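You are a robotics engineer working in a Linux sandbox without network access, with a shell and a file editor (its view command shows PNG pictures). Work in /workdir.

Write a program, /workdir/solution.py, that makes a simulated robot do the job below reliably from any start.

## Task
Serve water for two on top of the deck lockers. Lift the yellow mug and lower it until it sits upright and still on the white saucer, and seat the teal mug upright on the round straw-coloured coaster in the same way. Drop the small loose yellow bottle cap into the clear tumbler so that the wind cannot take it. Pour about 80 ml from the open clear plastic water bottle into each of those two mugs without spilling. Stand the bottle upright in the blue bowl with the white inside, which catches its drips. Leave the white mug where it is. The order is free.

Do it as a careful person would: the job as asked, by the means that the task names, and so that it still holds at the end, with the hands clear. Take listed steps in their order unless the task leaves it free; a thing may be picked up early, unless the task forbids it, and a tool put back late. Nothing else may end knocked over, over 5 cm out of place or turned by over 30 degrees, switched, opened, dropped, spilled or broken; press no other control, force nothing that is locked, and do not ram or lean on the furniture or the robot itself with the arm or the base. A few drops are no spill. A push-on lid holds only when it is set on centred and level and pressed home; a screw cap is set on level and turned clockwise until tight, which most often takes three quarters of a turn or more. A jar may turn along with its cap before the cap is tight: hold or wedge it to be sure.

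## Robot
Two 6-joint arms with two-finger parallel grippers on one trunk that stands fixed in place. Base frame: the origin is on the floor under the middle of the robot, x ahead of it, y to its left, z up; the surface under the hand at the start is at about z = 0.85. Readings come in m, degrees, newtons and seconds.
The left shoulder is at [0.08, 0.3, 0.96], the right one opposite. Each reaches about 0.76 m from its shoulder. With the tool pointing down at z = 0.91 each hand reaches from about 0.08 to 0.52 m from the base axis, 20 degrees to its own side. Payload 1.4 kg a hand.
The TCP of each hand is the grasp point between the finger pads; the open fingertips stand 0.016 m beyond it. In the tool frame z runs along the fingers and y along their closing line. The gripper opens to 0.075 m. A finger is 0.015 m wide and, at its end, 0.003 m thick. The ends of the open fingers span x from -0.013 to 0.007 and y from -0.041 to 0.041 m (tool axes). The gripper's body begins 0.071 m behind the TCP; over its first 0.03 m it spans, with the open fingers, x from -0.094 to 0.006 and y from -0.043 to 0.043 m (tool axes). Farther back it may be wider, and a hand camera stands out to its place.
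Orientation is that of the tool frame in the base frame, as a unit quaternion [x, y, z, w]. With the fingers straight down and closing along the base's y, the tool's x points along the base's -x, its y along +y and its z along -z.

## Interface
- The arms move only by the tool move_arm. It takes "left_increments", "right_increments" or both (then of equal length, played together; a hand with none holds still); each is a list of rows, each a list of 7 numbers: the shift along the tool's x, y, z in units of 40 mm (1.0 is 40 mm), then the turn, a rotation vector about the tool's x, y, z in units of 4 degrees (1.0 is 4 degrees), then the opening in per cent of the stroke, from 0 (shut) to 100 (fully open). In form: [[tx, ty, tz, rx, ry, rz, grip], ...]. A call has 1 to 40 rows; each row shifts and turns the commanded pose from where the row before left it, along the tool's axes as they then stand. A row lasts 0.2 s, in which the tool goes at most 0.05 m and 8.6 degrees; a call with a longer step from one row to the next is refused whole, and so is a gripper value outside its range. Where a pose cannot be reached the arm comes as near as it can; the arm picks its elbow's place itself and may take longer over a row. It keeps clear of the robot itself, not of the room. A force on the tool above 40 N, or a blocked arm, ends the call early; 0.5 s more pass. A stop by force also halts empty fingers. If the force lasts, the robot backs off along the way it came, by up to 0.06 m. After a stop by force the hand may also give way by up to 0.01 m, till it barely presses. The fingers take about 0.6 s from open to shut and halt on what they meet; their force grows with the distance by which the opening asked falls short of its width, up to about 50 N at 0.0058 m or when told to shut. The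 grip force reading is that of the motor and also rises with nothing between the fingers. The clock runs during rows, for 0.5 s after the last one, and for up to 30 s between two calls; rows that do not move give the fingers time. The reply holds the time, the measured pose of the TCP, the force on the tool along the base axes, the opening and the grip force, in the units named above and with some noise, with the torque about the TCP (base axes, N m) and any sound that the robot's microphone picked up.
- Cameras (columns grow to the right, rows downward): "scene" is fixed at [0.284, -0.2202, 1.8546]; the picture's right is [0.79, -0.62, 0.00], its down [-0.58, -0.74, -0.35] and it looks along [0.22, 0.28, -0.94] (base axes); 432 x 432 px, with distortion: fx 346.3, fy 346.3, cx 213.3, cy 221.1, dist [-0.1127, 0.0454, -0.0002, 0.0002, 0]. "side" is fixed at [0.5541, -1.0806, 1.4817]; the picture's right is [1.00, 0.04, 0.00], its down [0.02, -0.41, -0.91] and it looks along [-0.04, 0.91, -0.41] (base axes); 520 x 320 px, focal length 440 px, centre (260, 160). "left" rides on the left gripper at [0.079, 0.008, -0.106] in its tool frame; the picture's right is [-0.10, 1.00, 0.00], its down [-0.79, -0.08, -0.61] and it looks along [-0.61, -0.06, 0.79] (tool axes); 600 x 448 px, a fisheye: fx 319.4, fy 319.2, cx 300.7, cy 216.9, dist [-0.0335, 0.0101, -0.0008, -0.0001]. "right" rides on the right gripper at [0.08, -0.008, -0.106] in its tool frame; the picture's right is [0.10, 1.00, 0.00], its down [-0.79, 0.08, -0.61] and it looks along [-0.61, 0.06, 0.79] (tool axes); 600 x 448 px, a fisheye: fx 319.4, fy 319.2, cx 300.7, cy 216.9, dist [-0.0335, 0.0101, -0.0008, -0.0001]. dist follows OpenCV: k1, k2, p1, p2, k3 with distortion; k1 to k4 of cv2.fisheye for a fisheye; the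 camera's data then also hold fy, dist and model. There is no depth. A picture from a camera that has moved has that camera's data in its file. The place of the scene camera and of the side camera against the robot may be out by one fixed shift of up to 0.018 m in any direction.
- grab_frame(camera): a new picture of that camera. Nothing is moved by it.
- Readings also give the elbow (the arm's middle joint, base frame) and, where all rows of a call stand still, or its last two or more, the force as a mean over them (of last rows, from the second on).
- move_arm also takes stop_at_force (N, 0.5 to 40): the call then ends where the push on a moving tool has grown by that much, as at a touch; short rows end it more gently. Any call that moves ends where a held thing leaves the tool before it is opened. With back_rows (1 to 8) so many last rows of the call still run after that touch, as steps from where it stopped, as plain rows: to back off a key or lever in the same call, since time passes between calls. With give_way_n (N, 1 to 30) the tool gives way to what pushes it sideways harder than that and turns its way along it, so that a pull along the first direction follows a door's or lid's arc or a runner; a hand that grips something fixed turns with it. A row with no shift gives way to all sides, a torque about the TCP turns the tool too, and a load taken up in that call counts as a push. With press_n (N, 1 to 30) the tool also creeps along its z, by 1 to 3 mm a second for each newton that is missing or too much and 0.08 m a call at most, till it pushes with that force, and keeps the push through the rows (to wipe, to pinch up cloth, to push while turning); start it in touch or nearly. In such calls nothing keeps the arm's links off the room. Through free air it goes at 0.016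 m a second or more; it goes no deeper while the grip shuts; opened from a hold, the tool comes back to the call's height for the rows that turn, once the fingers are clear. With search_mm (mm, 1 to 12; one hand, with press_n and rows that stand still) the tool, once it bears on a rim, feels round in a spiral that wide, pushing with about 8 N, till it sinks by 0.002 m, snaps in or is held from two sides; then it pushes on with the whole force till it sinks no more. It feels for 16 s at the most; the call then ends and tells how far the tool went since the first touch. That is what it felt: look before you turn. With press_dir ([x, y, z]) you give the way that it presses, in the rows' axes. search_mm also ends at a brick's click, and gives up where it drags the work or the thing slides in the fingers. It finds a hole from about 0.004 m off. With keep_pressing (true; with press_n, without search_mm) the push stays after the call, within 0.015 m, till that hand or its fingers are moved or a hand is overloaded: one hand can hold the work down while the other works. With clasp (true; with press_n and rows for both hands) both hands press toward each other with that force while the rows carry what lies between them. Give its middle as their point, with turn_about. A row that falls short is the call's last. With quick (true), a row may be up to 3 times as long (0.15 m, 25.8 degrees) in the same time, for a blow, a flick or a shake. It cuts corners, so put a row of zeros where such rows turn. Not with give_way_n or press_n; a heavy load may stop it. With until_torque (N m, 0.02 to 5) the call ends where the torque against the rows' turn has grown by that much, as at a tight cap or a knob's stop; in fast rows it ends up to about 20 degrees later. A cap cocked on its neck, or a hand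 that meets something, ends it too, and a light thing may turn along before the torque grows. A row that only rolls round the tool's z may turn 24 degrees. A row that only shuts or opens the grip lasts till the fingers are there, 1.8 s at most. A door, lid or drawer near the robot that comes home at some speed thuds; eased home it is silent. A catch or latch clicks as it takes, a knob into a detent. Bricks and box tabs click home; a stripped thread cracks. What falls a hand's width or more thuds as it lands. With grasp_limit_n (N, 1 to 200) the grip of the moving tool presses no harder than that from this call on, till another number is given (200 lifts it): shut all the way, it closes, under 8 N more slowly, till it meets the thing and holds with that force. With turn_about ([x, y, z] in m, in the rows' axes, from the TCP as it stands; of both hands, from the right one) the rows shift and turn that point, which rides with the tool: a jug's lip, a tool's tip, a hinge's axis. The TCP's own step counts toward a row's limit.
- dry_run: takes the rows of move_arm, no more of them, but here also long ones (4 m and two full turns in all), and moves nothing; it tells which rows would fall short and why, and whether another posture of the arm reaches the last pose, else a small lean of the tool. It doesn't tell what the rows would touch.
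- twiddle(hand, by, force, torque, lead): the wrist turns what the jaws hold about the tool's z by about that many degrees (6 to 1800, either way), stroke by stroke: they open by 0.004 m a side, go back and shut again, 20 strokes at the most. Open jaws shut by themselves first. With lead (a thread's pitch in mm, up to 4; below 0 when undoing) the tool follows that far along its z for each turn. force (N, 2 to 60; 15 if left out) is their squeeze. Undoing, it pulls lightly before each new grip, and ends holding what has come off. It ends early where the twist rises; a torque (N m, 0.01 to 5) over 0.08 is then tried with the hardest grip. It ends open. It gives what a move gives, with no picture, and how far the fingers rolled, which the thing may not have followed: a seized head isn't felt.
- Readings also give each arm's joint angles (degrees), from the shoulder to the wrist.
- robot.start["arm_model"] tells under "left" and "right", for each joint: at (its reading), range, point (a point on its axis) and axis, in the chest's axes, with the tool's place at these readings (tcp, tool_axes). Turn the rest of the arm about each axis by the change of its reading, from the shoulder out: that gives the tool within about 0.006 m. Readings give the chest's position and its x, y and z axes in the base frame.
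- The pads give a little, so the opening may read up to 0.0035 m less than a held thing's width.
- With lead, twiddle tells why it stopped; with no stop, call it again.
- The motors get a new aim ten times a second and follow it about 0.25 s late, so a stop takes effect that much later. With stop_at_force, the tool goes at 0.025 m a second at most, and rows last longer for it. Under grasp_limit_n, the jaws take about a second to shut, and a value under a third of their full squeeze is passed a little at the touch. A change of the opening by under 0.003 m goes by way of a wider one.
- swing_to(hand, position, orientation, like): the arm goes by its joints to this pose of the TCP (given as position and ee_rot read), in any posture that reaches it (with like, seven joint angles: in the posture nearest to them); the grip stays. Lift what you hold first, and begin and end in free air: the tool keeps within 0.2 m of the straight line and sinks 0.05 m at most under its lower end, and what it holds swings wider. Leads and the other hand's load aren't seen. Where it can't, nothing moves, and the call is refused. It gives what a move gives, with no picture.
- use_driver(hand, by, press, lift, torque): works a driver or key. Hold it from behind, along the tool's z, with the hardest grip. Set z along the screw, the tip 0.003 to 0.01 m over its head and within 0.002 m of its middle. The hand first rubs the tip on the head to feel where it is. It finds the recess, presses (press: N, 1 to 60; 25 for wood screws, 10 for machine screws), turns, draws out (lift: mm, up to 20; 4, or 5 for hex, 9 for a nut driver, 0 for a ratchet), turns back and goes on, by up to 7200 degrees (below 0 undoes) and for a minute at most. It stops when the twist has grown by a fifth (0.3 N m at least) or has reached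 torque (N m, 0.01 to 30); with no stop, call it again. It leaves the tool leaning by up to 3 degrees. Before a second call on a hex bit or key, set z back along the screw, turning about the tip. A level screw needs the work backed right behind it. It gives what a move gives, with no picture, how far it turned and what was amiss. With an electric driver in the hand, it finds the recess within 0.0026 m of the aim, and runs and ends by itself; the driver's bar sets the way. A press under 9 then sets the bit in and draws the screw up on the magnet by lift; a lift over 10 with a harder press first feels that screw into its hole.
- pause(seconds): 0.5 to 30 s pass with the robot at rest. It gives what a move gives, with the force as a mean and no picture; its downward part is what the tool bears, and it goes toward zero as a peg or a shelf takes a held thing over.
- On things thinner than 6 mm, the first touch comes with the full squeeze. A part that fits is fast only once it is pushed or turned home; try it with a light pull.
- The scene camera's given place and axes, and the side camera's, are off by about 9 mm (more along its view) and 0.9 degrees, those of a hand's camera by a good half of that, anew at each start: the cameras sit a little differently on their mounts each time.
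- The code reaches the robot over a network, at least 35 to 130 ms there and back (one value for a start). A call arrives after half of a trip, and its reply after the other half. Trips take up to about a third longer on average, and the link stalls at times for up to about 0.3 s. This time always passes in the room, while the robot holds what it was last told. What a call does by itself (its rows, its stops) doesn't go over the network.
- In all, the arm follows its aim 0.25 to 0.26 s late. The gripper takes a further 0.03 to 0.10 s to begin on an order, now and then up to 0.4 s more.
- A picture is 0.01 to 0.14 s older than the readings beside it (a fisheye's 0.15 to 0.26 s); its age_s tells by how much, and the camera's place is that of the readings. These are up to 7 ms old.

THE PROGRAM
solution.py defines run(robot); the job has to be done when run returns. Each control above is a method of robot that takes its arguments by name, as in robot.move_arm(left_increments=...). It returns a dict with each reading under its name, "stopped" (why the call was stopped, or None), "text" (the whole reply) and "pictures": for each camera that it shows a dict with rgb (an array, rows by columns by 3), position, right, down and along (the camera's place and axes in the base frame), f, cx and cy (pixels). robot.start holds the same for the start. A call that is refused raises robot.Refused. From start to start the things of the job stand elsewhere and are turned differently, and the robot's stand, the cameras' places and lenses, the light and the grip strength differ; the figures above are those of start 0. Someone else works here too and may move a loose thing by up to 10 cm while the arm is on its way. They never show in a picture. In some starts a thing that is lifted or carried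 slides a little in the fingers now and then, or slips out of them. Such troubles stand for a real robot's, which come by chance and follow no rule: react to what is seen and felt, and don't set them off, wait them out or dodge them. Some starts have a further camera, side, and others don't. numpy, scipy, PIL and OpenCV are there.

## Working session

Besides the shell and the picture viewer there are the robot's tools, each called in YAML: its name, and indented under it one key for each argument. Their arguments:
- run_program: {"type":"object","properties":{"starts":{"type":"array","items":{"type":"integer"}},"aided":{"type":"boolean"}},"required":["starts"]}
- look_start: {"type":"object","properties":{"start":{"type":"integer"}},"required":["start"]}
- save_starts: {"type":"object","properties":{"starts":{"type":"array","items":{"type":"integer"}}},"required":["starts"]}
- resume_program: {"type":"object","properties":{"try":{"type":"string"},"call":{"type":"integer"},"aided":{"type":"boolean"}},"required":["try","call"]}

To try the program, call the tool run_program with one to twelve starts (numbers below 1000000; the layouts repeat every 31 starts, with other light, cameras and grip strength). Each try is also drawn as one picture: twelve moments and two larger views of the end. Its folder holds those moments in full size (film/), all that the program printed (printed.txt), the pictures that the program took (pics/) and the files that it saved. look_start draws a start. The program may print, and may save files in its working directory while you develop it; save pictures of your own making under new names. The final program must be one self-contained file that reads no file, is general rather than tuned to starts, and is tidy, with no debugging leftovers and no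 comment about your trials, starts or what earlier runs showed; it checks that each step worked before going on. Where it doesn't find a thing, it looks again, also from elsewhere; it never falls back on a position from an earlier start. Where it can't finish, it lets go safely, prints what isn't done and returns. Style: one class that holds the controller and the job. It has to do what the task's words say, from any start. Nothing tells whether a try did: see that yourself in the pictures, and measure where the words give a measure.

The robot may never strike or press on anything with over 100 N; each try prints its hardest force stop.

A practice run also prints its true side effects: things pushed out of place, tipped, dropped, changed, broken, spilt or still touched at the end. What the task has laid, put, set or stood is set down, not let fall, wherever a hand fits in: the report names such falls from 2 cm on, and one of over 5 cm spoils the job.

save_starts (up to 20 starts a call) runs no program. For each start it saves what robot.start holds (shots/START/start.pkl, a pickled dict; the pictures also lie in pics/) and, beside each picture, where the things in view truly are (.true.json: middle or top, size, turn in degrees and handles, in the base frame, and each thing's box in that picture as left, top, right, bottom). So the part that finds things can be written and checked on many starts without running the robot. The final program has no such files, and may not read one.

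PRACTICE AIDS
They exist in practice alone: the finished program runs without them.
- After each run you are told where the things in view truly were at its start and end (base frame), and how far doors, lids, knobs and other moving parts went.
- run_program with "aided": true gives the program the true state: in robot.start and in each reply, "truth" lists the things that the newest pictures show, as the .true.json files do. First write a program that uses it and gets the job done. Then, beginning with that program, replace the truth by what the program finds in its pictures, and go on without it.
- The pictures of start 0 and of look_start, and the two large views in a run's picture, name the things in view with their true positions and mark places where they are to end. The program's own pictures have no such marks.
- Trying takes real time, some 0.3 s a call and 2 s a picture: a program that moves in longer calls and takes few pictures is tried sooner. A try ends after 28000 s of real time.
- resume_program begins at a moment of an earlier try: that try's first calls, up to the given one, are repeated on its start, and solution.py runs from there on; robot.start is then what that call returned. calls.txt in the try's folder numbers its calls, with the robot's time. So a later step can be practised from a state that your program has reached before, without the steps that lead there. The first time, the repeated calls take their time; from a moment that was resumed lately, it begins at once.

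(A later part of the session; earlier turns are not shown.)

```bash
cd /workdir; ls; wc -l src/*; cat src/a_const.py
```

```text
a0.txt
a1.txt
ag.py
ag0.pkl
ag1.pkl
ag2.py
bak
bl.py
bl2.py
d0.txt
d1.txt
dbg.py
dry.py
dryall.sh
e.py
e1.py
e2.py
e3.py
e4.py
e5.py
e6.py
e7.py
e8.py
ed.py
feat.py
fit0.py
fm.py
fm2.py
fm3.py
fm_009_start0.pkl
fm_009_start1.pkl
fm_009_start12.pkl
fm_009_start24.pkl
k0.py
lg.py
lib0.py
lv.py
lv2.py
mk.py
mkx.sh
off.py
ov.py
ov2.py
pics
r0.txt
r12.txt
resume.py
rl.py
rs.py
rs2.py
runs
s1.py
shots
show.sh
smoke.py
sol.py
solution.py
src
start0
sv.py
t.py
t1.py
t10.py
t11.py
t12.py
t13.py
t14.py
t15.py
t16.py
t17.py
t2.py
t3.py
t4.py
t5.py
t6.py
t7.py
t8.py
t9.py
t9b.py
util.py
v
vw.py
x1.py
x2.py
x3.py
  107 src/a_const.py
  127 src/b_kin.py
  425 src/c_see.py
  135 src/d_find.py
  315 src/e_plan.py
  120 src/f_move.py
  440 src/g_job.py
 1669 total
"""Serves water for two on the deck lockers.

The things are tracked by fitting their outlines to the pictures.  The same filter estimates where the
cameras and the hands truly are, so every grasp and placing is aimed by sight just before it is made.
Lengths are in metres and angles in radians.  A pose is (x, y, z, azimuth, pitch, roll) of a TCP.
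"""
from collections import namedtuple

import cv2
import numpy as np
from scipy.spatial.transform import Rotation

DEG = np.pi / 180
UP = np.array([0.0, 0.0, 1.0])
BALL = np.array([(np.cos(a) * np.cos(b), np.sin(a) * np.cos(b), np.sin(b))
                 for a in np.arange(8) * np.pi / 4 for b in np.arange(-2, 3) * np.pi / 4])
TOP = 0.85
SIDE = {"left": 1, "right": -1}
OTHER = {"left": "right", "right": "left"}
SCALE = np.array([1, 1, 1, 0.25, 0.25, 0.25])

# The arms.  Joints are ordered base, shoulder, elbow, wrist pitch, wrist yaw, roll.
BASE = np.array([0.06, 0.3, 0.96])
UPPER_ARM, FOREARM, WRIST = 0.264, np.array([-0.06, 0.245]), 0.074
TOOL = np.array([0.044, 0.0, 0.1663])
JOINT_RANGE = np.array([[-140, -80, 16, -88, -88, -118], [140, 115, 173, 88, 88, 118]]) * DEG
JOINT_LOW = np.array([-120, -60, 17, -79, -82, -112]) * DEG
JOINT_HIGH = np.array([120, 110, 168, 85, 82, 112]) * DEG
# An arm reaches this far from shoulder to wrist; a pose up to SHORTFALL beyond that is taken as nearly as it goes.
LONGEST, SHORTFALL = 0.5095, 0.008
STIFFNESS = np.array([80.0, 80.0, 80.0, 10.0, 10.0, 10.0])
STROKE = 0.075
APEX = np.array([0.003, 0.0, 0.016])

# Places for a hand: azimuth and radius from its arm's base, height, pitch, and perhaps yaw and roll.
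PARKED = (55, 0.3, 1.1, 60)
LOOKOUTS = [{"left": (-10, 0.3, 1.12, 66), "right": (-10, 0.3, 1.12, 66)}, {"left": (-30, 0.4, 1.13, 55)},
            {"right": (-30, 0.4, 1.13, 55)}, {"left": (0, 0.45, 1.16, 45, 0, -90), "right": (0, 0.45, 1.16, 45, 0, -90)}]

# Spheres (x, y, z, radius) round a finger, with y counted from its pad, and round the rest of a hand.
FINGER = np.array([[-0.001, 0.002, 0.009, 0.008], [-0.004, 0.007, -0.012, 0.011], [-0.008, 0.011, -0.033, 0.015],
                   [-0.011, 0.016, -0.052, 0.019], [-0.048, 0.012, -0.048, 0.020]])
PALM = np.array([[-0.012, 0.022, -0.075, 0.024], [-0.012, -0.022, -0.075, 0.024], [-0.08, 0.022, -0.072, 0.026],
                 [-0.08, -0.022, -0.072, 0.026], [-0.044, 0, -0.11, 0.035], [-0.044, 0, -0.166, 0.04],
                 [0.015, 0, -0.117, 0.012], [0.048, 0, -0.117, 0.012], [0.083, 0, -0.115, 0.018]])
# Corners of a finger, and its two edges as the hand's camera sees them, from the tip back.
FINGER_HULL = np.array([[0.007, 0, 0.017], [-0.01, 0, 0.017], [0.007, 0.004, 0.017], [-0.066, 0, -0.04],
                        [-0.1, 0, -0.06], [0.007, 0, -0.06], [0.007, 0.034, -0.06], [0.007, 0.018, -0.022]])
FINGER_EDGES = np.array([[[-0.010, 0, 0.0049], [-0.016, 0, -0.0021], [-0.024, 0.0006, -0.0101],
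                          [-0.032, 0.0013, -0.0181], [-0.040, 0.002, -0.0261]],
                         [[0.006, 0.0059, 0.0039], [0.006, 0.0073, -0.0041], [0.006, 0.0089, -0.0121],
                          [0.006, 0.0121, -0.0201], [0.006, 0.0155, -0.0281]]])

# Colour channels: weights of red, green and blue, and the step that makes a clear edge.
CHANNELS = {"yellow": ([0.5, 0.5, -1.0], 40), "teal": ([-0.6, 1.0, -0.4], 12), "white": ([0.6, 0.4, 0.0], 40),
            "red": ([1.0, 0.0, 0.0], 20), "green": ([-0.5, 1.0, -0.5], 10), "pale": ([1.0, 0.0, -0.45], 12),
            "blue": ([-0.5, -0.5, 1.0], 25)}
AGAINST_DARK = ("white", "red", "pale")
BEHIND = 2.2

# Outlines: (kind, radius, height, channel, sign).  A "ring" is seen whole, "top" and "foot" are the arcs that
# bound a body, "face" is an arc across its front, "side" its two flanks; sign 1 is stronger inside or above.
OUTLINES = {
    "bowl": [("ring", 0.0649, 0.0561, "red", 1), ("ring", 0.0636, 0.0566, "blue", -1)],
    "saucer": [("ring", 0.0753, 0.0189, "white", 1)],
    "yellow mug": [("top", 0.0396, 0.089, "yellow", 1), ("side", 0.038, (0.01, 0.08), "yellow", 1),
                   ("foot", 0.0365, 0.0025, "yellow", 1), ("ring", 0.0346, 0.0864, "yellow", -1)],
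    "teal mug": [("top", 0.0396, 0.089, "teal", 1), ("side", 0.038, (0.01, 0.08), "teal", 1),
                 ("foot", 0.0365, 0.0025, "teal", 1), ("ring", 0.0353, 0.0869, "teal", -1)],
    "coaster": [("ring", 0.0475, 0.0024, "yellow", 1)],
    "bottle": [("side", 0.0323, (0.01, 0.135), "pale", 1), ("foot", 0.0312, 0.002, "pale", 1),
               ("face", 0.0328, 0.0617, "green", 1), ("side", 0.0328, (0.064, 0.078), "green", 1),
               ("top", 0.0164, 0.1988, "yellow", 1), ("foot", 0.0154, 0.1964, "yellow", 1)],
    "white mug": [("top", 0.0398, 0.0884, "white", 1), ("side", 0.0384, (0.01, 0.08), "white", 1),
                  ("foot", 0.0371, 0.0023, "white", 1)],
    "cap": [("top", 0.0152, 0.0112, "yellow", 1), ("foot", 0.0151, 0.0, "yellow", 1)],
    "tumbler": [("top", 0.0378, 0.09, "pale", 1), ("side", 0.0394, (0.06, 0.088), "pale", 1),
                ("foot", 0.0384, 0.0513, "pale", 1)],
}
# Bodies as upright cylinders (radius, height).
BODIES = {"saucer": [(0.075, 0.02)], "bowl": [(0.068, 0.059)], "coaster": [(0.047, 0.005)],
          "yellow mug": [(0.039, 0.088)], "teal mug": [(0.039, 0.088)], "white mug": [(0.039, 0.088)],
          "bottle": [(0.032, 0.16), (0.02, 0.213)], "tumbler": [(0.04, 0.092)], "cap": [(0.016, 0.013)]}
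# Where each thing is to end, and how high above the lockers it rests there.
SEATS = {"cap": ("tumbler", 0.012), "teal mug": ("coaster", 0.005), "yellow mug": ("saucer", 0.006),
         "bottle": ("bowl", 0.007)}
AREA = (np.array([0.61, -0.02, TOP]), (0.25, 0.57))
MUGS = ("yellow mug", "teal mug", "white mug")
HANDLE = np.array([[0.050, 0.072], [0.063, 0.069], [0.072, 0.058], [0.072, 0.044], [0.064, 0.030], [0.050, 0.022]])
# Things that the scene camera alone finds, and the edge evidence that shows a thing to be in its place.
PLAIN = ("bowl", "saucer", "yellow mug", "teal mug", "coaster", "cap")
SURE = {**dict.fromkeys(OUTLINES, 0.35), "bottle": 0.22}

# Grasps: opening, the tool's pitch (least, best, most, in degrees), range of the held width, force, weight.
Grip = namedtuple("Grip", "opening pitches widths force weight")
GRIPS = {"cap": Grip(0.055, (45, 66, 70), (0.02, 0.036), 15, 0.0),
         "bottle": Grip(STROKE, (4, 12, 20), (0.05, 0.068), 45, 4.6),
         **dict.fromkeys(MUGS[:2], Grip(0.04, (15, 62, 62), (0.0008, 0.02), 200, 2.5))}
# A way to take a thing: the hand, the grasp, how good it is, and how high the thing must rise on its way.
Plan = namedtuple("Plan", "hand grasp merit peak")

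# Pouring: millilitres to a mug and to a splash for each radian more, a tilt at which nothing flows, the tilts that
# are planned for, how far out the soft arm can hold the full bottle, and a mug's inner radius and floor.
SERVING, YIELD, DRY_TILT = 80.0, 12.5 / DEG, 66 * DEG
POUR_TILTS = np.linspace(DRY_TILT, 100 * DEG, 35)
BOTTLE_REACH, MUG_BORE, MUG_FLOOR = 0.665, 0.0345, 0.006
```

```bash
cd /workdir; cat src/f_move.py src/b_kin.py
```

```text
    # ------------------------------------------------------------------ moving

    def sag(self, hand, joints):
        """How far each joint gives way, in radians for each newton of load."""
        position, axes = self.forward(hand, joints[..., None, :] + np.r_[np.zeros((1, 6)), 1e-4 * np.eye(6)])
        heights = (position + axes @ self.load_centre[hand])[..., 2]
        return (heights[..., 1:] - heights[..., :1]) / 1e-4 / STIFFNESS

    def play(self, hand, joints, weights=None, **options):
        """Runs through these joint readings, one a row, aiming past them by what the load will sag."""
        joints = np.array(joints)
        weights = np.broadcast_to(self.weight[hand] if weights is None else weights, len(joints))
        aims = joints + self.trim[hand] + self.sag(hand, joints) * weights[:, None]
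        rows = []
        for position, axes in zip(*self.forward(hand, np.clip(aims, *JOINT_RANGE))):
            start, turned = self.command[hand]
            shift, turn = (position - start) @ turned, Rotation.from_matrix(turned.T @ axes).as_rotvec()
            parts = int(max(np.linalg.norm(shift) / 0.048, np.linalg.norm(turn) / (8.3 * DEG))) + 1
            for part in range(parts):
                step = Rotation.from_rotvec(-turn * part / parts).apply(shift / parts)
                rows.append(np.r_[step / 0.04, turn / parts / (4 * DEG), 100 * self.opening[hand] / STROKE].tolist())
            self.command[hand] = position, axes
        self.wanted[hand] = joints[-1]
        for first in range(0, len(rows), 40):
            self.reply = self.robot.move_arm(**{hand + "_increments": rows[first:first + 40]}, **options)
            lost = self.held[hand] and self.reply[hand + "_width"] < GRIPS[self.held[hand]].widths[0]
            if lost:
                self.drop_load(hand)
            if self.reply["stopped"] or "out of reach" in self.reply["text"]:
                reason = self.reply["stopped"] or "out of reach"
                self.resume(hand)
                raise RuntimeError(f"the {hand} arm stopped: {reason}")
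            if lost:
                raise RuntimeError(f"the {hand} hand lost its load")

    def resume(self, hand):
        """After a stop the robot's own aim is unknown, so this sets a new one where the arm is."""
        self.wanted[hand], self.trim[hand] = self.read_joints(hand), np.zeros(6)
        aim = self.wanted[hand] + self.sag(hand, self.wanted[hand]) * self.weight[hand]
        position, axes = self.command[hand] = self.forward(hand, np.clip(aim, *JOINT_RANGE))
        self.reply = self.robot.swing_to(hand=hand, position=position.tolist(), like=self.reply[hand + "_joint angles"],
                                         orientation=Rotation.from_matrix(axes).as_quat().tolist())

    def follow(self, hand, poses, speed):
        """Goes along a path of poses at about this speed, starting and stopping gently."""
        lengths = np.r_[0, np.cumsum(np.linalg.norm(np.diff(poses, axis=0) * SCALE, axis=-1))]
        count = int(lengths[-1] / (0.2 * speed)) + 3
        paces = np.minimum(np.minimum(np.arange(count) + 1, count - np.arange(count)), 3)
        stations = np.r_[np.cumsum(paces) / paces.sum(), 1] * lengths[-1]
        joints, room = self.joints_for(hand, np.array([np.interp(stations, lengths, part) for part in poses.T]).T)
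        if room[-1] < -3 * DEG:
            raise RuntimeError(f"the {hand} arm cannot reach")
        self.play(hand, joints)

    def glide(self, hand, pose, tolerance=0.0015):
        """A short straight move, corrected until the readings agree with it."""
        self.follow(hand, np.array([self.as_pose(*self.true_frame(hand, self.wanted[hand])), pose]), 0.045)
        self.settle(hand, tolerance)

    def settle(self, hand, tolerance=0.0015):
        """Aims past the wanted joint readings by what friction holds back; what is left over is put down to weight."""
        joints, most = self.wanted[hand], 0.25 / STIFFNESS + DEG
        for _ in range(3):
            if np.linalg.norm(self.forward(hand, joints)[0] - self.reading(hand)[0]) < tolerance:
                break
            trim = self.trim[hand] + 0.9 * (joints - self.read_joints(hand))
            self.trim[hand] = np.clip(trim, -most, most)
            if self.held[hand] not in (None, "cap"):
                sag = self.sag(hand, joints)
                self.weight[hand] = np.clip(self.weight[hand] + (trim - self.trim[hand]) @ sag / (sag @ sag), 0, 6)
            self.play(hand, [joints] * 2)

    def travel(self, hand, goal, short=0.0):
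        """Goes to a pose by a free way, or to where so much of the way is left."""
        carrying = self.held[hand] not in (None, "cap")
        poses = self.route(hand, self.true_pose(hand), goal, self.own_spheres(hand), self.obstacles(hand), carrying)
        if poses is None:
            raise RuntimeError(f"the {hand} arm has no free way")
        left = np.r_[np.cumsum(np.linalg.norm(np.diff(poses, axis=0) * SCALE, axis=-1)[::-1])[::-1], 0]
        if short and left[0] < short + 0.04:
            return
        self.trim[hand] = np.zeros(6)
        self.follow(hand, poses[left >= short], 0.1 if carrying else 0.2)

    def sweep(self, hand, pose):
        """Goes to a pose by turning the joints evenly; for moves that keep away from the lockers."""
        start, goal = self.wanted[hand], self.joints_for(hand, pose)[0]
        steps = np.linspace(0, 1, int(np.abs(goal - start).max() / (7 * DEG)) + 3)[1:]
        self.play(hand, start + np.r_[steps, 1][:, None] * (goal - start))

    def park(self, hand):
        pose = self.polar(hand, *PARKED)
        if not self.held[hand] and np.linalg.norm(self.true_pose(hand)[:3] - pose[:3]) > 0.05:
            self.travel(hand, pose)

    def grip(self, hand, opening, rows=4, **options):
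        self.opening[hand] = opening
        self.play(hand, [self.wanted[hand]] * rows, **options)

    def take_load(self, hand, name):
        """From now on the thing is tracked in the tool's axes."""
        position, axes = self.true_frame(hand)
        foot, slot = (self.foot(name) - position) @ axes, self.slot[hand, "load"]
        if name not in MUGS:
            foot[1] = 0
        self.restart((hand, "load"), np.r_[foot, Rotation.from_matrix(axes.T).as_rotvec()], [0.0015] * 3 + [DEG] * 3)
        self.covariance[slot, slot] += self.slide(hand, 0.002, (8 if name in MUGS else 2) * DEG)
        self.load_centre[hand] = foot + axes[2] * BODIES[name][0][1] * 0.45
        self.held[hand] = name
        self.forget(name)

    def drop_load(self, hand):
        """From now on the hand's load is tracked where it stands."""
        name = self.held[hand]
        foot, axes = self.thing_frame(name)
        if name in self.handle:
            self.handle[name] += np.arctan2(axes[1, 0], axes[0, 0])
        self.held[hand], self.weight[hand] = None, 0.0
        self.put(name, self.resting(name, foot), 0.012)


class WaterService:
    """The controller and the job."""

    def __init__(self, robot):
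        self.robot = robot
        self.reply = robot.start
        self.random = np.random.default_rng(1)
        self.fixed = [name for name in ("scene", "side") if name in robot.start["pictures"]]
        self.command = {hand: self.reading(hand) for hand in SIDE}
        self.trim = {hand: np.zeros(6) for hand in SIDE}
        self.opening = {hand: STROKE for hand in SIDE}
        self.held = {hand: None for hand in SIDE}
        self.weight = {hand: 0.0 for hand in SIDE}
        self.load_centre = {hand: np.zeros(3) for hand in SIDE}
        self.wanted = {hand: self.read_joints(hand) for hand in SIDE}
        self.water = {"teal mug": 0.0, "yellow mug": 0.0}
        self.onset = DRY_TILT + 5 * DEG
        self.sought = list(OUTLINES)
        self.beside = {hand: None for hand in SIDE}
        self.pour_room = {}
        self.start_filter()

    # ------------------------------------------------------------------ geometry

    @staticmethod
    def turn(axis, angle):
        """Rotation matrices about the x, y or z axis."""
        angle = np.asarray(angle, float)
        matrix = np.zeros(angle.shape + (3, 3))
        i, j = (axis + 1) % 3, (axis + 2) % 3
        matrix[..., axis, axis] = 1
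        matrix[..., i, i] = matrix[..., j, j] = np.cos(angle)
        matrix[..., j, i] = np.sin(angle)
        matrix[..., i, j] = -np.sin(angle)
        return matrix

    @staticmethod
    def unit(vectors):
        return vectors / (np.linalg.norm(vectors, axis=-1, keepdims=True) + 1e-12)

    @staticmethod
    def heading(azimuth):
        return np.stack([np.cos(azimuth), np.sin(azimuth), np.zeros_like(azimuth)], -1)

    def axes(self, pose):
        return self.turn(2, pose[..., 3]) @ self.turn(1, pose[..., 4] + np.pi / 2) @ self.turn(2, pose[..., 5])

    @staticmethod
    def as_pose(position, axes):
        azimuth = np.arctan2(axes[..., 1, 2], axes[..., 0, 2])
        pitch = -np.arcsin(np.clip(axes[..., 2, 2], -1, 1))
        roll = np.arctan2(axes[..., 2, 1], -axes[..., 2, 0])
        return np.concatenate([position, np.stack([azimuth, pitch, roll], -1)], -1)

    def forward(self, hand, joints, links=False):
        """The TCP's position and axes at these joint angles, or the spheres round the arm's links."""
        base, shoulder, elbow, pitch, yaw, roll = np.moveaxis(joints, -1, 0)
        plane = self.turn(2, base)
        upper, fore = plane @ self.turn(1, shoulder), plane @ self.turn(1, shoulder + elbow)
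        link = plane @ self.turn(1, shoulder + elbow + pitch - np.pi / 2)
        at_shoulder = BASE * [1, SIDE[hand], 1] + 0.02 * plane[..., 0]
        at_elbow = at_shoulder + UPPER_ARM * upper[..., 2]
        at_pitch = at_elbow + FOREARM[0] * fore[..., 0] + FOREARM[1] * fore[..., 2]
        at_wrist = at_pitch + WRIST * link[..., 0]
        if links:
            bend = at_elbow + FOREARM[0] * fore[..., 0] + 0.05 * fore[..., 2]
            centres = [at_shoulder + k * (at_elbow - at_shoulder) for k in (0.25, 0.5, 0.75, 1)]
            centres += [bend + k * (at_pitch - bend) for k in (0, 0.25, 0.5, 0.75, 1)]
            centres = np.stack(centres + [at_wrist + 0.07 * link[..., 2]], -2)
            return centres, np.array([0.045, 0.045, 0.045, 0.055, 0.045, 0.04, 0.038, 0.038, 0.042, 0.038])
        axes = link @ self.turn(2, yaw) @ self.turn(1, np.pi / 2) @ self.turn(2, roll)
        return at_wrist + axes @ TOOL, axes

    def inverse(self, hand, position, axes, longest=1.0):
        """Joint angles for a TCP pose, and how much farther the arm could stretch."""
        wrist = position - axes @ TOOL - BASE * [1, SIDE[hand], 1]
        base = np.arctan2(wrist[..., 1], wrist[..., 0])
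        local = self.turn(2, -base) @ axes
        yaw = np.arcsin(np.clip(local[..., 1, 2], -1, 1))
        dip = np.arctan2(-local[..., 2, 2], local[..., 0, 2])
        roll = np.arctan2(local[..., 1, 0], local[..., 1, 1])
        out = np.hypot(wrist[..., 0], wrist[..., 1]) - 0.02 - WRIST * np.cos(dip)
        rise = wrist[..., 2] + WRIST * np.sin(dip)
        fore, span = np.hypot(*FOREARM), np.hypot(out, rise)
        cosine = (np.minimum(span, longest) ** 2 - UPPER_ARM ** 2 - fore ** 2) / (2 * UPPER_ARM * fore)
        bend = np.arccos(np.clip(cosine, -1, 1))
        shoulder = np.arctan2(out, rise) - np.arctan2(fore * np.sin(bend), UPPER_ARM + fore * np.cos(bend))
        elbow = bend + np.arctan2(-FOREARM[0], FOREARM[1])
        joints = np.stack([base, shoulder, elbow, dip + np.pi / 2 - shoulder - elbow, yaw, roll], -1)
        return joints, longest - span

    def reading(self, hand):
        return np.array(self.reply[hand + "_position"]), Rotation.from_quat(self.reply[hand + "_ee_rot"]).as_matrix()

    def read_joints(self, hand):
        return self.inverse(hand, *self.reading(hand))[0]

    def true_frame(self, hand, joints=None):
        """Where the TCP truly is at these read joint angles, by default the present ones."""
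        error = self.state[self.slot[hand]]
        joints = self.read_joints(hand) if joints is None else joints
        position, axes = self.forward(hand, joints + error[:6] + error[6:12])
        return position + error[12:], axes

    def true_pose(self, hand):
        return self.as_pose(*self.true_frame(hand))

    def joints_for(self, hand, pose):
        """The joint readings at which the TCP truly has this pose, and their room (negative: out of reach).
        Neither the arm as it is read nor the arm as it truly stands may be stretched out."""
        error = self.state[self.slot[hand]]
        outward = self.unit(pose[..., :2] - BASE[:2] * [1, SIDE[hand]])
        longest = LONGEST - np.maximum(0, outward @ error[12:14] + 0.003)
        joints, spare = self.inverse(hand, pose[..., :3] - error[12:], self.axes(pose), longest)
        joints = joints - error[:6] - error[6:12]
        return joints, np.minimum(5 * (spare + SHORTFALL), np.minimum(joints - JOINT_LOW, JOINT_HIGH - joints).min(-1))

    @staticmethod
    def both_fingers(points, opening):
        """Points given from one pad, as they lie on the two fingers."""
        moved = np.array(points, float)
        moved[..., 1] += opening / 2
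        mirrored = moved.copy()
        mirrored[..., 1] *= -1
        return np.concatenate([moved, mirrored])
```

```bash
cd /workdir; cat src/g_job.py
```

```text
    # ------------------------------------------------------------------ picking and placing

    def goal_of(self, name):
        """Where the thing's foot is let go of; the cap is dropped from just inside the tumbler's rim."""
        seat, height = SEATS[name]
        if seat not in self.known:
            raise RuntimeError(f"the {seat} was not found")
        return self.foot(seat) + (0.08 if name == "cap" else height) * UP

    def seated(self, name):
        seat = SEATS[name][0]
        if name not in self.known or seat not in self.known:
            return name not in self.sought
        return bool(np.hypot(*(self.foot(name) - self.foot(seat))[:2]) < (0.03 if name == "cap" else 0.014))

    def close_in(self, hand, name, pose_now, cameras):
        """Goes to a pose that depends on where a thing is, looking on the way and on arrival."""
        self.travel(hand, pose_now(), short=0.1)
        self.look(hand, "scene")
        self.travel(hand, pose_now())
        for _ in range(4):
            self.settle(hand, 0.012)
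            views = self.look(*cameras)
            if name and not self.sees(views, name):
                raise RuntimeError(f"the {name} is not where it was")
            pose = pose_now()
            miss = np.linalg.norm((pose - self.true_pose(hand)) * SCALE)
            if miss < 0.03:
                self.glide(hand, pose, 0.003)
            else:
                self.travel(hand, pose)
            if miss < 0.016:
                return
        raise RuntimeError(f"the {hand} hand does not come to rest")

    def pick(self, name, goal, plan=None):
        """Takes hold of a thing in a way that suits the goal too, and lifts it.  Gives the hand."""
        if self.holder(name):
            return self.holder(name)
        if name not in self.known:
            raise RuntimeError(f"the {name} was not found")
        plan = plan or self.plan_grasp(name, goal)
        if not plan:
            raise RuntimeError(f"no grasp suits the {name}")
        hand, grasp = plan[:2]
        opening, _, (least, most), force, weight = GRIPS[name]
        self.park(OTHER[hand])
        self.opening[hand] = opening
        self.close_in(hand, name, lambda: sum(self.grasp_poses(name, self.foot(name), grasp)), [hand])
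        if self.contact_clearance(hand, name, self.foot(name), grasp, self.obstacles(skip=[name]), -0.003) < -0.004:
            raise RuntimeError(f"something is in the way of the {name}")
        self.beside[hand] = name
        pose, back = self.grasp_poses(name, self.foot(name), grasp)
        self.glide(hand, pose + 0.5 * back, 0.003)
        self.look(hand)
        if np.linalg.norm(self.grasp_poses(name, self.foot(name), grasp)[0] - pose) > 0.012:
            raise RuntimeError(f"the {name} has moved")
        self.glide(hand, self.grasp_poses(name, self.foot(name), grasp)[0])
        self.grip(hand, 0.0, 7, grasp_limit_n=force)
        if not least < self.reply[hand + "_width"] < most:
            raise RuntimeError(f"the grasp missed the {name}")
        self.take_load(hand, name)
        self.lift(hand, weight + 0.0098 * (self.water.get(name, 0) - (name == "bottle") * sum(self.water.values())))
        return hand

    def lift(self, hand, weight):
        """Takes up the load's weight, raises it clear, and learns the true weight from the sag."""
        name, start = self.held[hand], self.as_pose(*self.true_frame(hand, self.wanted[hand]))
        foot, upward = self.thing_frame(name)[0], np.r_[UP, 0, 0, 0]
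        rise, shares = self.hover_height(name, foot), np.r_[0, 0, 0, np.linspace(0.15, 1, 6), 1]
        joints = self.joints_for(hand, start + np.outer(shares * rise, upward))[0]
        self.weight[hand], self.trim[hand] = weight, np.zeros(6)
        self.play(hand, joints, weight * np.minimum(np.arange(1, 11) / 4, 1))
        if name != "cap":
            sag = self.sag(hand, joints[-1])
            self.weight[hand] += np.clip((joints[-1] - self.read_joints(hand)) @ sag / (sag @ sag), -0.7, 1.5)
            self.play(hand, joints[[-1, -1]])
        self.look(hand)
        lacking = foot[2] + rise - self.thing_frame(name)[0][2]
        if lacking > 0.008:
            self.glide(hand, self.true_pose(hand) + lacking * upward, 0.005)

    def place(self, hand, goal_now):
        """Sets the hand's load down upright at the goal, lets go, backs off and sees that it stands."""
        name, cameras = self.held[hand], [hand]

        def pose_at(rise):
            return self.carry_poses(self.load_frame(hand), goal_now() + (rise + edge_drop()) * UP, *stance)

        def edge_drop():
            return BODIES[name][0][0] * np.hypot(*stance[1][:2, 2])

        def hover():
            nonlocal stance
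            stance, gap = self.plan_placing(hand, goal_now())
            if gap < -0.004:
                raise RuntimeError(f"there is no way to set the {name} down there")
            return pose_at(self.hover_height(name, goal_now()))

        stance = None
        if hover()[4] < 35 * DEG:
            cameras = [hand, "scene"] + self.watch_placing(hand, goal_now(), hover())
        else:
            self.park(OTHER[hand])
        self.close_in(hand, None, hover, cameras)
        if name == "cap":
            self.glide(hand, pose_at(0), 0.003)
        else:
            self.glide(hand, pose_at(0.014), 0.003)
            self.look(*cameras)
            if np.linalg.norm((pose_at(0.014) - self.true_pose(hand)) * SCALE) > 0.02:
                self.lift(hand, self.weight[hand])
                raise RuntimeError(f"the {name} is not over its place")
            self.glide(hand, pose_at(0.008))
            self.lower(hand, pose_at(-0.002))
            if self.thing_frame(name)[0][2] > goal_now()[2] + edge_drop() + 0.009:
                self.lift(hand, self.weight[hand])
                raise RuntimeError(f"the {name} came to rest too high")
        self.drop_load(hand)
        self.step_back(hand)
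        if not self.sees(self.look(*dict.fromkeys(cameras + ["scene"])), name):
            raise RuntimeError(f"the {name} does not show where it was let go")

    def lower(self, hand, pose):
        """Comes down on the support and hands the load's weight over to it."""
        start = self.wanted[hand]
        joints = start + np.minimum(np.arange(1, 13) / 5, 1)[:, None] * (self.joints_for(hand, pose)[0] - start)
        weight, self.weight[hand] = self.weight[hand], 0.0
        self.play(hand, joints, weight * np.clip(np.arange(9, -3, -1) / 6, 0, 1))
        self.weight[hand] = weight

    def step_back(self, hand):
        """Opens the fingers and draws them off the thing that they were round."""
        name, self.beside[hand] = self.beside[hand], None
        self.wanted[hand], self.trim[hand] = self.read_joints(hand), np.zeros(6)
        self.grip(hand, GRIPS[name].opening if name != "cap" else max(self.opening[hand], 0.039), 5)
        pose = self.true_pose(hand)
        self.follow(hand, np.array([pose, pose + self.grasp_poses(name, pose[:3], pose[3:])[1]]), 0.05)

    def watch_placing(self, hand, goal, pose):
        """Brings the other hand's camera to bear on the goal, if it can.  Gives the cameras that then see it."""
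        other = OTHER[hand]
        way = self.route(hand, self.true_pose(hand), pose, self.own_spheres(hand), self.obstacles(), True)
        if way is None:
            raise RuntimeError(f"the {hand} arm has no free way")
        arm = self.arm_spheres(hand, way[np.linspace(0, len(way) - 1, 6).astype(int)], self.own_spheres(hand))[0]
        targets = goal + np.outer([0.09, 0.05], UP)
        for elevations, distance in (((30, 42, 55), 0.3), ((20, 32, 45), 0.42)):
            watch = self.plan_view(other, targets, elevations, distance, arm, self.obstacles(), 0.03)
            if watch is not None and not self.held[other]:
                self.travel(other, watch)
                return [other]
        self.park(other)
        return []

    def seat(self, name, plan=None):
        """Brings a thing to where it is to end."""
        self.empty_hands(but=name)
        hand = self.holder(name)
        if hand and self.plan_placing(hand, self.goal_of(name))[1] < -0.002:
            self.set_aside(hand)
        if not self.seated(name):
            self.place(self.pick(name, self.goal_of(name), plan), lambda: self.goal_of(name))
        if not self.seated(name):
            raise RuntimeError(f"the {name} is not in its place")
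        if name == "cap" and name in self.sought:
            self.sought.remove(name)
            self.forget(name)

    def empty_hands(self, but=None):
        for hand in SIDE:
            if self.held[hand] not in (None, but):
                self.set_aside(hand)

    def set_aside(self, hand):
        """Puts the hand's load down on the nearest free spot."""
        name = self.held[hand]
        for spot in self.free_spots(name, self.thing_frame(name)[0])[:40]:
            if self.plan_placing(hand, spot)[1] > 0.004:
                return self.place(hand, lambda: spot)
        raise RuntimeError(f"there is no free spot for the {name}")

    # ------------------------------------------------------------------ pouring

    def thirsty(self):
        """The mugs that are still to be filled."""
        return [name for name, volume in self.water.items() if volume < SERVING - 12]

    def prepare(self, name):
        """Brings an empty mug to where the bottle can be poured into it: its seat if that will do."""
        self.empty_hands()
        if name not in self.known:
            raise RuntimeError(f"the {name} was not found")
        spots = self.free_spots(name, np.array([0.55, 0.05, TOP]))[:25]
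        choices = [(self.goal_of(name), 0.05), (self.foot(name), 0)] + [(spot, 0.05) for spot in spots[:8]]
        for spot, peak in choices[self.seated(name):] + [(spot, 1) for spot in [self.goal_of(name), *spots]]:
            room = self.pourable(name, spot, 0.012 if peak == 0 else 0.016)
            plan = room is not None and peak and self.plan_grasp(name, spot)
            if room is not None and (not peak or plan and plan.peak < peak):
                self.pour_room[name] = room
                if plan and spot[2] > TOP + 0.002:
                    self.seat(name, plan)
                elif plan:
                    self.place(self.pick(name, spot, plan), lambda: spot)
                return
        raise RuntimeError(f"there is no place to fill the {name}")

    def pourable(self, name, spot, margin):
        """The room that a pour would take with the mug at this spot; None if it or the other mug's can't be made."""
        body = np.array([[spot[0], spot[1], 0.05, spot[2] + 0.09]]), np.zeros((0, 4))
        for other, room in self.pour_room.items():
            if other != name and other in self.thirsty() and self.gaps(room, body) < 0.005:
                return None
        pose = self.grasp_poses("bottle", np.zeros(3), np.array([0, GRIPS["bottle"].pitches[1] * DEG, 0]))[0]
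        plan = self.plan_pour(name, spot, (-pose[:3] @ self.axes(pose), self.axes(pose).T), margin)
        return plan and plan[2]

    def measure(self, view, name):
        """Millilitres in a mug, from the highest place at which its far wall turns bluer.  For this the mug is
        fitted to the one picture alone."""
        view, slot, before = dict(view), self.slot[name], (self.state.copy(), self.covariance.copy())
        self.covariance[slot, slot] += 0.004 ** 2 * np.eye(3)
        self.fit([view], [name], before[0])
        foot, heights = self.foot(name), np.arange(-0.002, 0.084, 0.0005)
        self.state, self.covariance = before
        away = np.arctan2(*(foot - view["eye"])[1::-1]) + np.linspace(-45, 45, 31) * DEG
        points = foot + MUG_BORE * self.heading(away)[:, None] + heights[:, None] * UP
        rays = view["eye"] - points
        crossings = points + rays * (0.088 - heights[:, None]) / rays[..., 2:] - foot
        colours = self.sample(cv2.GaussianBlur(view["image"], (0, 0), 0.8), self.project(view, points), 0) + 4
        blue = np.log(colours[..., 2] / colours[..., 0])
        shows = np.hypot(crossings[..., 0], crossings[..., 1]) < MUG_BORE - 0.002
        steps = np.median(np.where(shows[:, :-6], blue[:, :-6] - blue[:, 6:], 0), axis=0)
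        strong = heights[3:-3][steps > max(0.05, 0.45 * steps.max())]
        if not len(strong):
            return 0.0
        weights = np.maximum(steps - 0.04, 0) * (np.abs(heights[3:-3] - strong[-1] + 0.002) < 0.004)
        return max(0.0, (heights[3:-3] @ weights / weights.sum() - MUG_FLOOR) * np.pi * MUG_BORE ** 2 * 1e6)

    def bottle_slipped(self):
        """Whether the bottle has run so far down that the fingers are near its shoulder."""
        foot, lie = self.load_frame("right")
        return self.held["right"] == "bottle" and -foot @ lie[:, 2] > 0.12

    def check_bottle(self, views=()):
        """Lets a pour go on only with a good hold on the bottle, and with the bottle seen where it is aimed from."""
        if self.bottle_slipped():
            raise RuntimeError("the bottle has slipped in the fingers")
        if views and (self.doubted([view for view in views if view["camera"] == "left"], "bottle")
                      or not self.sees([view for view in views if view["camera"] in SIDE], "bottle")):
            raise RuntimeError("the bottle does not show where it is believed to be")

    def tilt_joints(self, name, pour, tilts):
        """The right arm's joints with the bottle at these tilts and its lip on the way to or over the mug."""
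        poses = self.pour_poses(self.load_frame("right"), self.foot(name), pour, tilts)
        joints, room = self.joints_for("right", poses)
        if room[tilts < 90 * DEG].min() < -3 * DEG:
            raise RuntimeError("the pour is out of reach")
        return joints

    def fill(self, name):
        """Pours a serving into a mug while the left hand's camera watches the water rise."""
        if name not in self.thirsty():
            return
        self.empty_hands(but=None if self.bottle_slipped() else "bottle")
        if name not in self.known:
            raise RuntimeError(f"the {name} was not found")
        self.pick("bottle", self.goal_of("bottle"))
        self.check_bottle()
        plans = (self.plan_pour(name, self.foot(name), self.load_frame("right"), k) for k in (0.01, 0.007, 0.004, 0.003))
        plan = next(filter(None, plans), None)
        if not plan:
            raise RuntimeError(f"the bottle does not reach the {name}")
        pour, watch, _ = plan

        def upright():
            return self.pour_poses(self.load_frame("right"), self.foot(name), pour, np.zeros(1))[0]

        planned = self.foot(name)
        self.opening["left"] = STROKE
        self.park("left")
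        self.travel("right", upright(), short=0.1)
        self.look("scene", "right")
        self.check_bottle()
        self.travel("right", upright())
        self.settle("right", 0.004)
        self.travel("left", watch)
        views = self.look("left", "right")
        if np.linalg.norm(self.foot(name) - planned) > 0.025 or not self.sees(views[:1], name):
            raise RuntimeError(f"the {name} has moved")
        self.check_bottle(views)
        tilts = DRY_TILT * np.sin(np.linspace(0.03, 1, 24) * np.pi / 2) ** 2
        self.play("right", self.tilt_joints(name, pour, tilts))
        try:
            self.pour(name, pour)
        finally:
            if self.held["right"]:
                self.play("right", self.tilt_joints(name, pour, tilts[::-1]))
        if name in self.thirsty():
            raise RuntimeError(f"the {name} holds too little")

    def aim_lip(self, name, pour):
        """Brings the tilted bottle's lip over the mug by sight.  Gives the joints for the tilts beyond."""
        planned = self.foot(name)
        for _ in range(2):
            self.settle("right")
            views = self.look("right", "left")
            if np.linalg.norm(self.foot(name) - planned) > 0.015 or not self.sees(views[1:], name):
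                raise RuntimeError(f"the {name} has moved")
            path = self.tilt_joints(name, pour, POUR_TILTS)
            self.play("right", np.linspace(self.wanted["right"], path[0], 4)[1:])
        self.check_bottle(views)
        self.settle("right")
        return path

    def lip_miss(self, name, pour, joints):
        """How far the bottle's lip, at these joints, is from where a pour begins."""
        pose = self.pour_poses(self.load_frame("right"), self.foot(name), pour, POUR_TILTS[:1])[0]
        (position, axes), (foot, lie) = self.true_frame("right", joints), self.load_frame("right")
        return np.linalg.norm(position - pose[:3] + (axes - self.axes(pose)) @ (foot + 0.213 * lie[:, 2]))

    def pour(self, name, pour):
        """Pours in splashes, each a little steeper than the last, and measures the still water in between."""
        path, tilt, gain = self.aim_lip(name, pour), self.onset, 0.0
        while tilt < POUR_TILTS[-1]:
            self.splash(path, tilt)
            self.onset, views = tilt - DEG, self.look("left", "right")
            if not self.sees(views[:1], name):
                raise RuntimeError(f"the {name} is out of sight")
            gain = max(self.measure(views[0], name) - self.water[name], 0)
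            self.water[name] += gain
            self.weight["right"] -= 0.0098 * gain
            tilt += np.clip((SERVING - self.water[name] - 0.5 * gain) / YIELD, -1.5 * DEG, 2.2 * DEG)
            if self.water[name] > SERVING - 5:
                return
            self.check_bottle(views)
            if self.lip_miss(name, pour, path[0]) > 0.007:
                path, tilt = self.aim_lip(name, pour), tilt - 2 * DEG

    def splash(self, path, tilt):
        """Tilts the bottle that far, lets it run for three seconds, tilts it back and lets the water calm."""
        shares = np.r_[np.sin(np.arange(1, 9) * np.pi / 16), np.ones(16), 0.8, 0.5, 0.2, np.zeros(22)]
        tilts = DRY_TILT + shares * (tilt - DRY_TILT)
        self.play("right", np.array([np.interp(tilts, POUR_TILTS, joint) for joint in path.T]).T)

    # ------------------------------------------------------------------ the job

    def wake(self):
        """Backs the hands away from the lockers and finds how their cameras sit."""
        for hand in SIDE:
            self.sweep(hand, self.polar(hand, 0, 0.22, 0.97, 90))
            for azimuth in (20, 35, 50):
                self.sweep(hand, self.polar(hand, azimuth, 0.38, 1.12, -3, yaw=-20))
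                if self.calibrate_mount(self.snap(hand)):
                    break
            self.sweep(hand, self.polar(hand, *PARKED))

    def survey(self):
        """Finds the things in the fixed cameras' pictures and in those of the hands, from place after place."""
        views, guessed = [self.snap(camera) for camera in self.fixed], set(PLAIN) - set(self.known)
        for name in PLAIN:
            if name in self.sought and name not in self.known + self.loads():
                self.locate(name, views[:1], least=0.36)
        for view in views:
            self.absorb(view)
        for lookouts in LOOKOUTS:
            for hand in SIDE:
                if hand in lookouts and not self.held[hand]:
                    self.tried(self.travel, hand, self.polar(hand, *lookouts[hand]))
            pictures = self.look(*SIDE)[:2] + views
            for view in pictures:
                self.place_camera(view)
            for name in list(self.known):
                if name in guessed or not self.sees(pictures, name):
                    self.forget(name)
            guessed.clear()
            for name in self.sought:
                if name not in self.known + self.loads():
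                    self.locate(name, pictures)
            for name in set(MUGS) & set(self.known):
                for view in pictures:
                    self.vote_handle(view, name)
            if len(self.known + self.loads()) == len(self.sought):
                break
            for hand in SIDE:
                self.park(hand)

    def recover(self):
        """Clears the view after a mishap and looks at everything anew."""
        for hand in SIDE:
            if self.beside[hand] and not self.held[hand]:
                self.step_back(hand)
                self.look(hand, "scene")
        for hand in SIDE:
            self.tried(self.park, hand)
        self.survey()

    def tried(self, step, *arguments):
        """Runs a step and tells whether it went well."""
        try:
            step(*arguments)
        except (RuntimeError, self.robot.Refused) as trouble:
            print(f"{self.reply['t']:.0f} s: {trouble}")
            return False
        return True

    def attempt(self, step, *arguments):
        """Tries a step a few times, with a fresh look at everything in between.  Tells whether it went well."""
        for _ in range(3):
            if self.tried(step, *arguments):
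                return True
            self.tried(self.recover)
        return False

    def undone(self):
        return ([f"the {name} is not on or in the {seat}" for name, (seat, _) in SEATS.items() if not self.seated(name)]
                + [f"the {name} holds {volume:.0f} ml" for name, volume in self.water.items()
                   if abs(volume - SERVING) > 12])

    def serve(self):
        self.tried(self.wake)
        self.attempt(self.survey)
        for last_round in (False, False, True):
            self.attempt(self.seat, "cap")
            for name in [name for name in self.thirsty() if self.attempt(self.prepare, name)]:
                self.attempt(self.fill, name)
            for name in ("bottle", "teal mug", "yellow mug"):
                if last_round or name not in self.thirsty():
                    self.attempt(self.seat, name)
            self.attempt(self.empty_hands)
            for hand in SIDE:
                self.attempt(self.park, hand)
            self.attempt(self.look, *self.fixed)
            if not self.undone():
                break
        print("Not done: " + "; ".join(self.undone()) if self.undone() else "Water is served.")


def run(robot):
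    WaterService(robot).serve()
```

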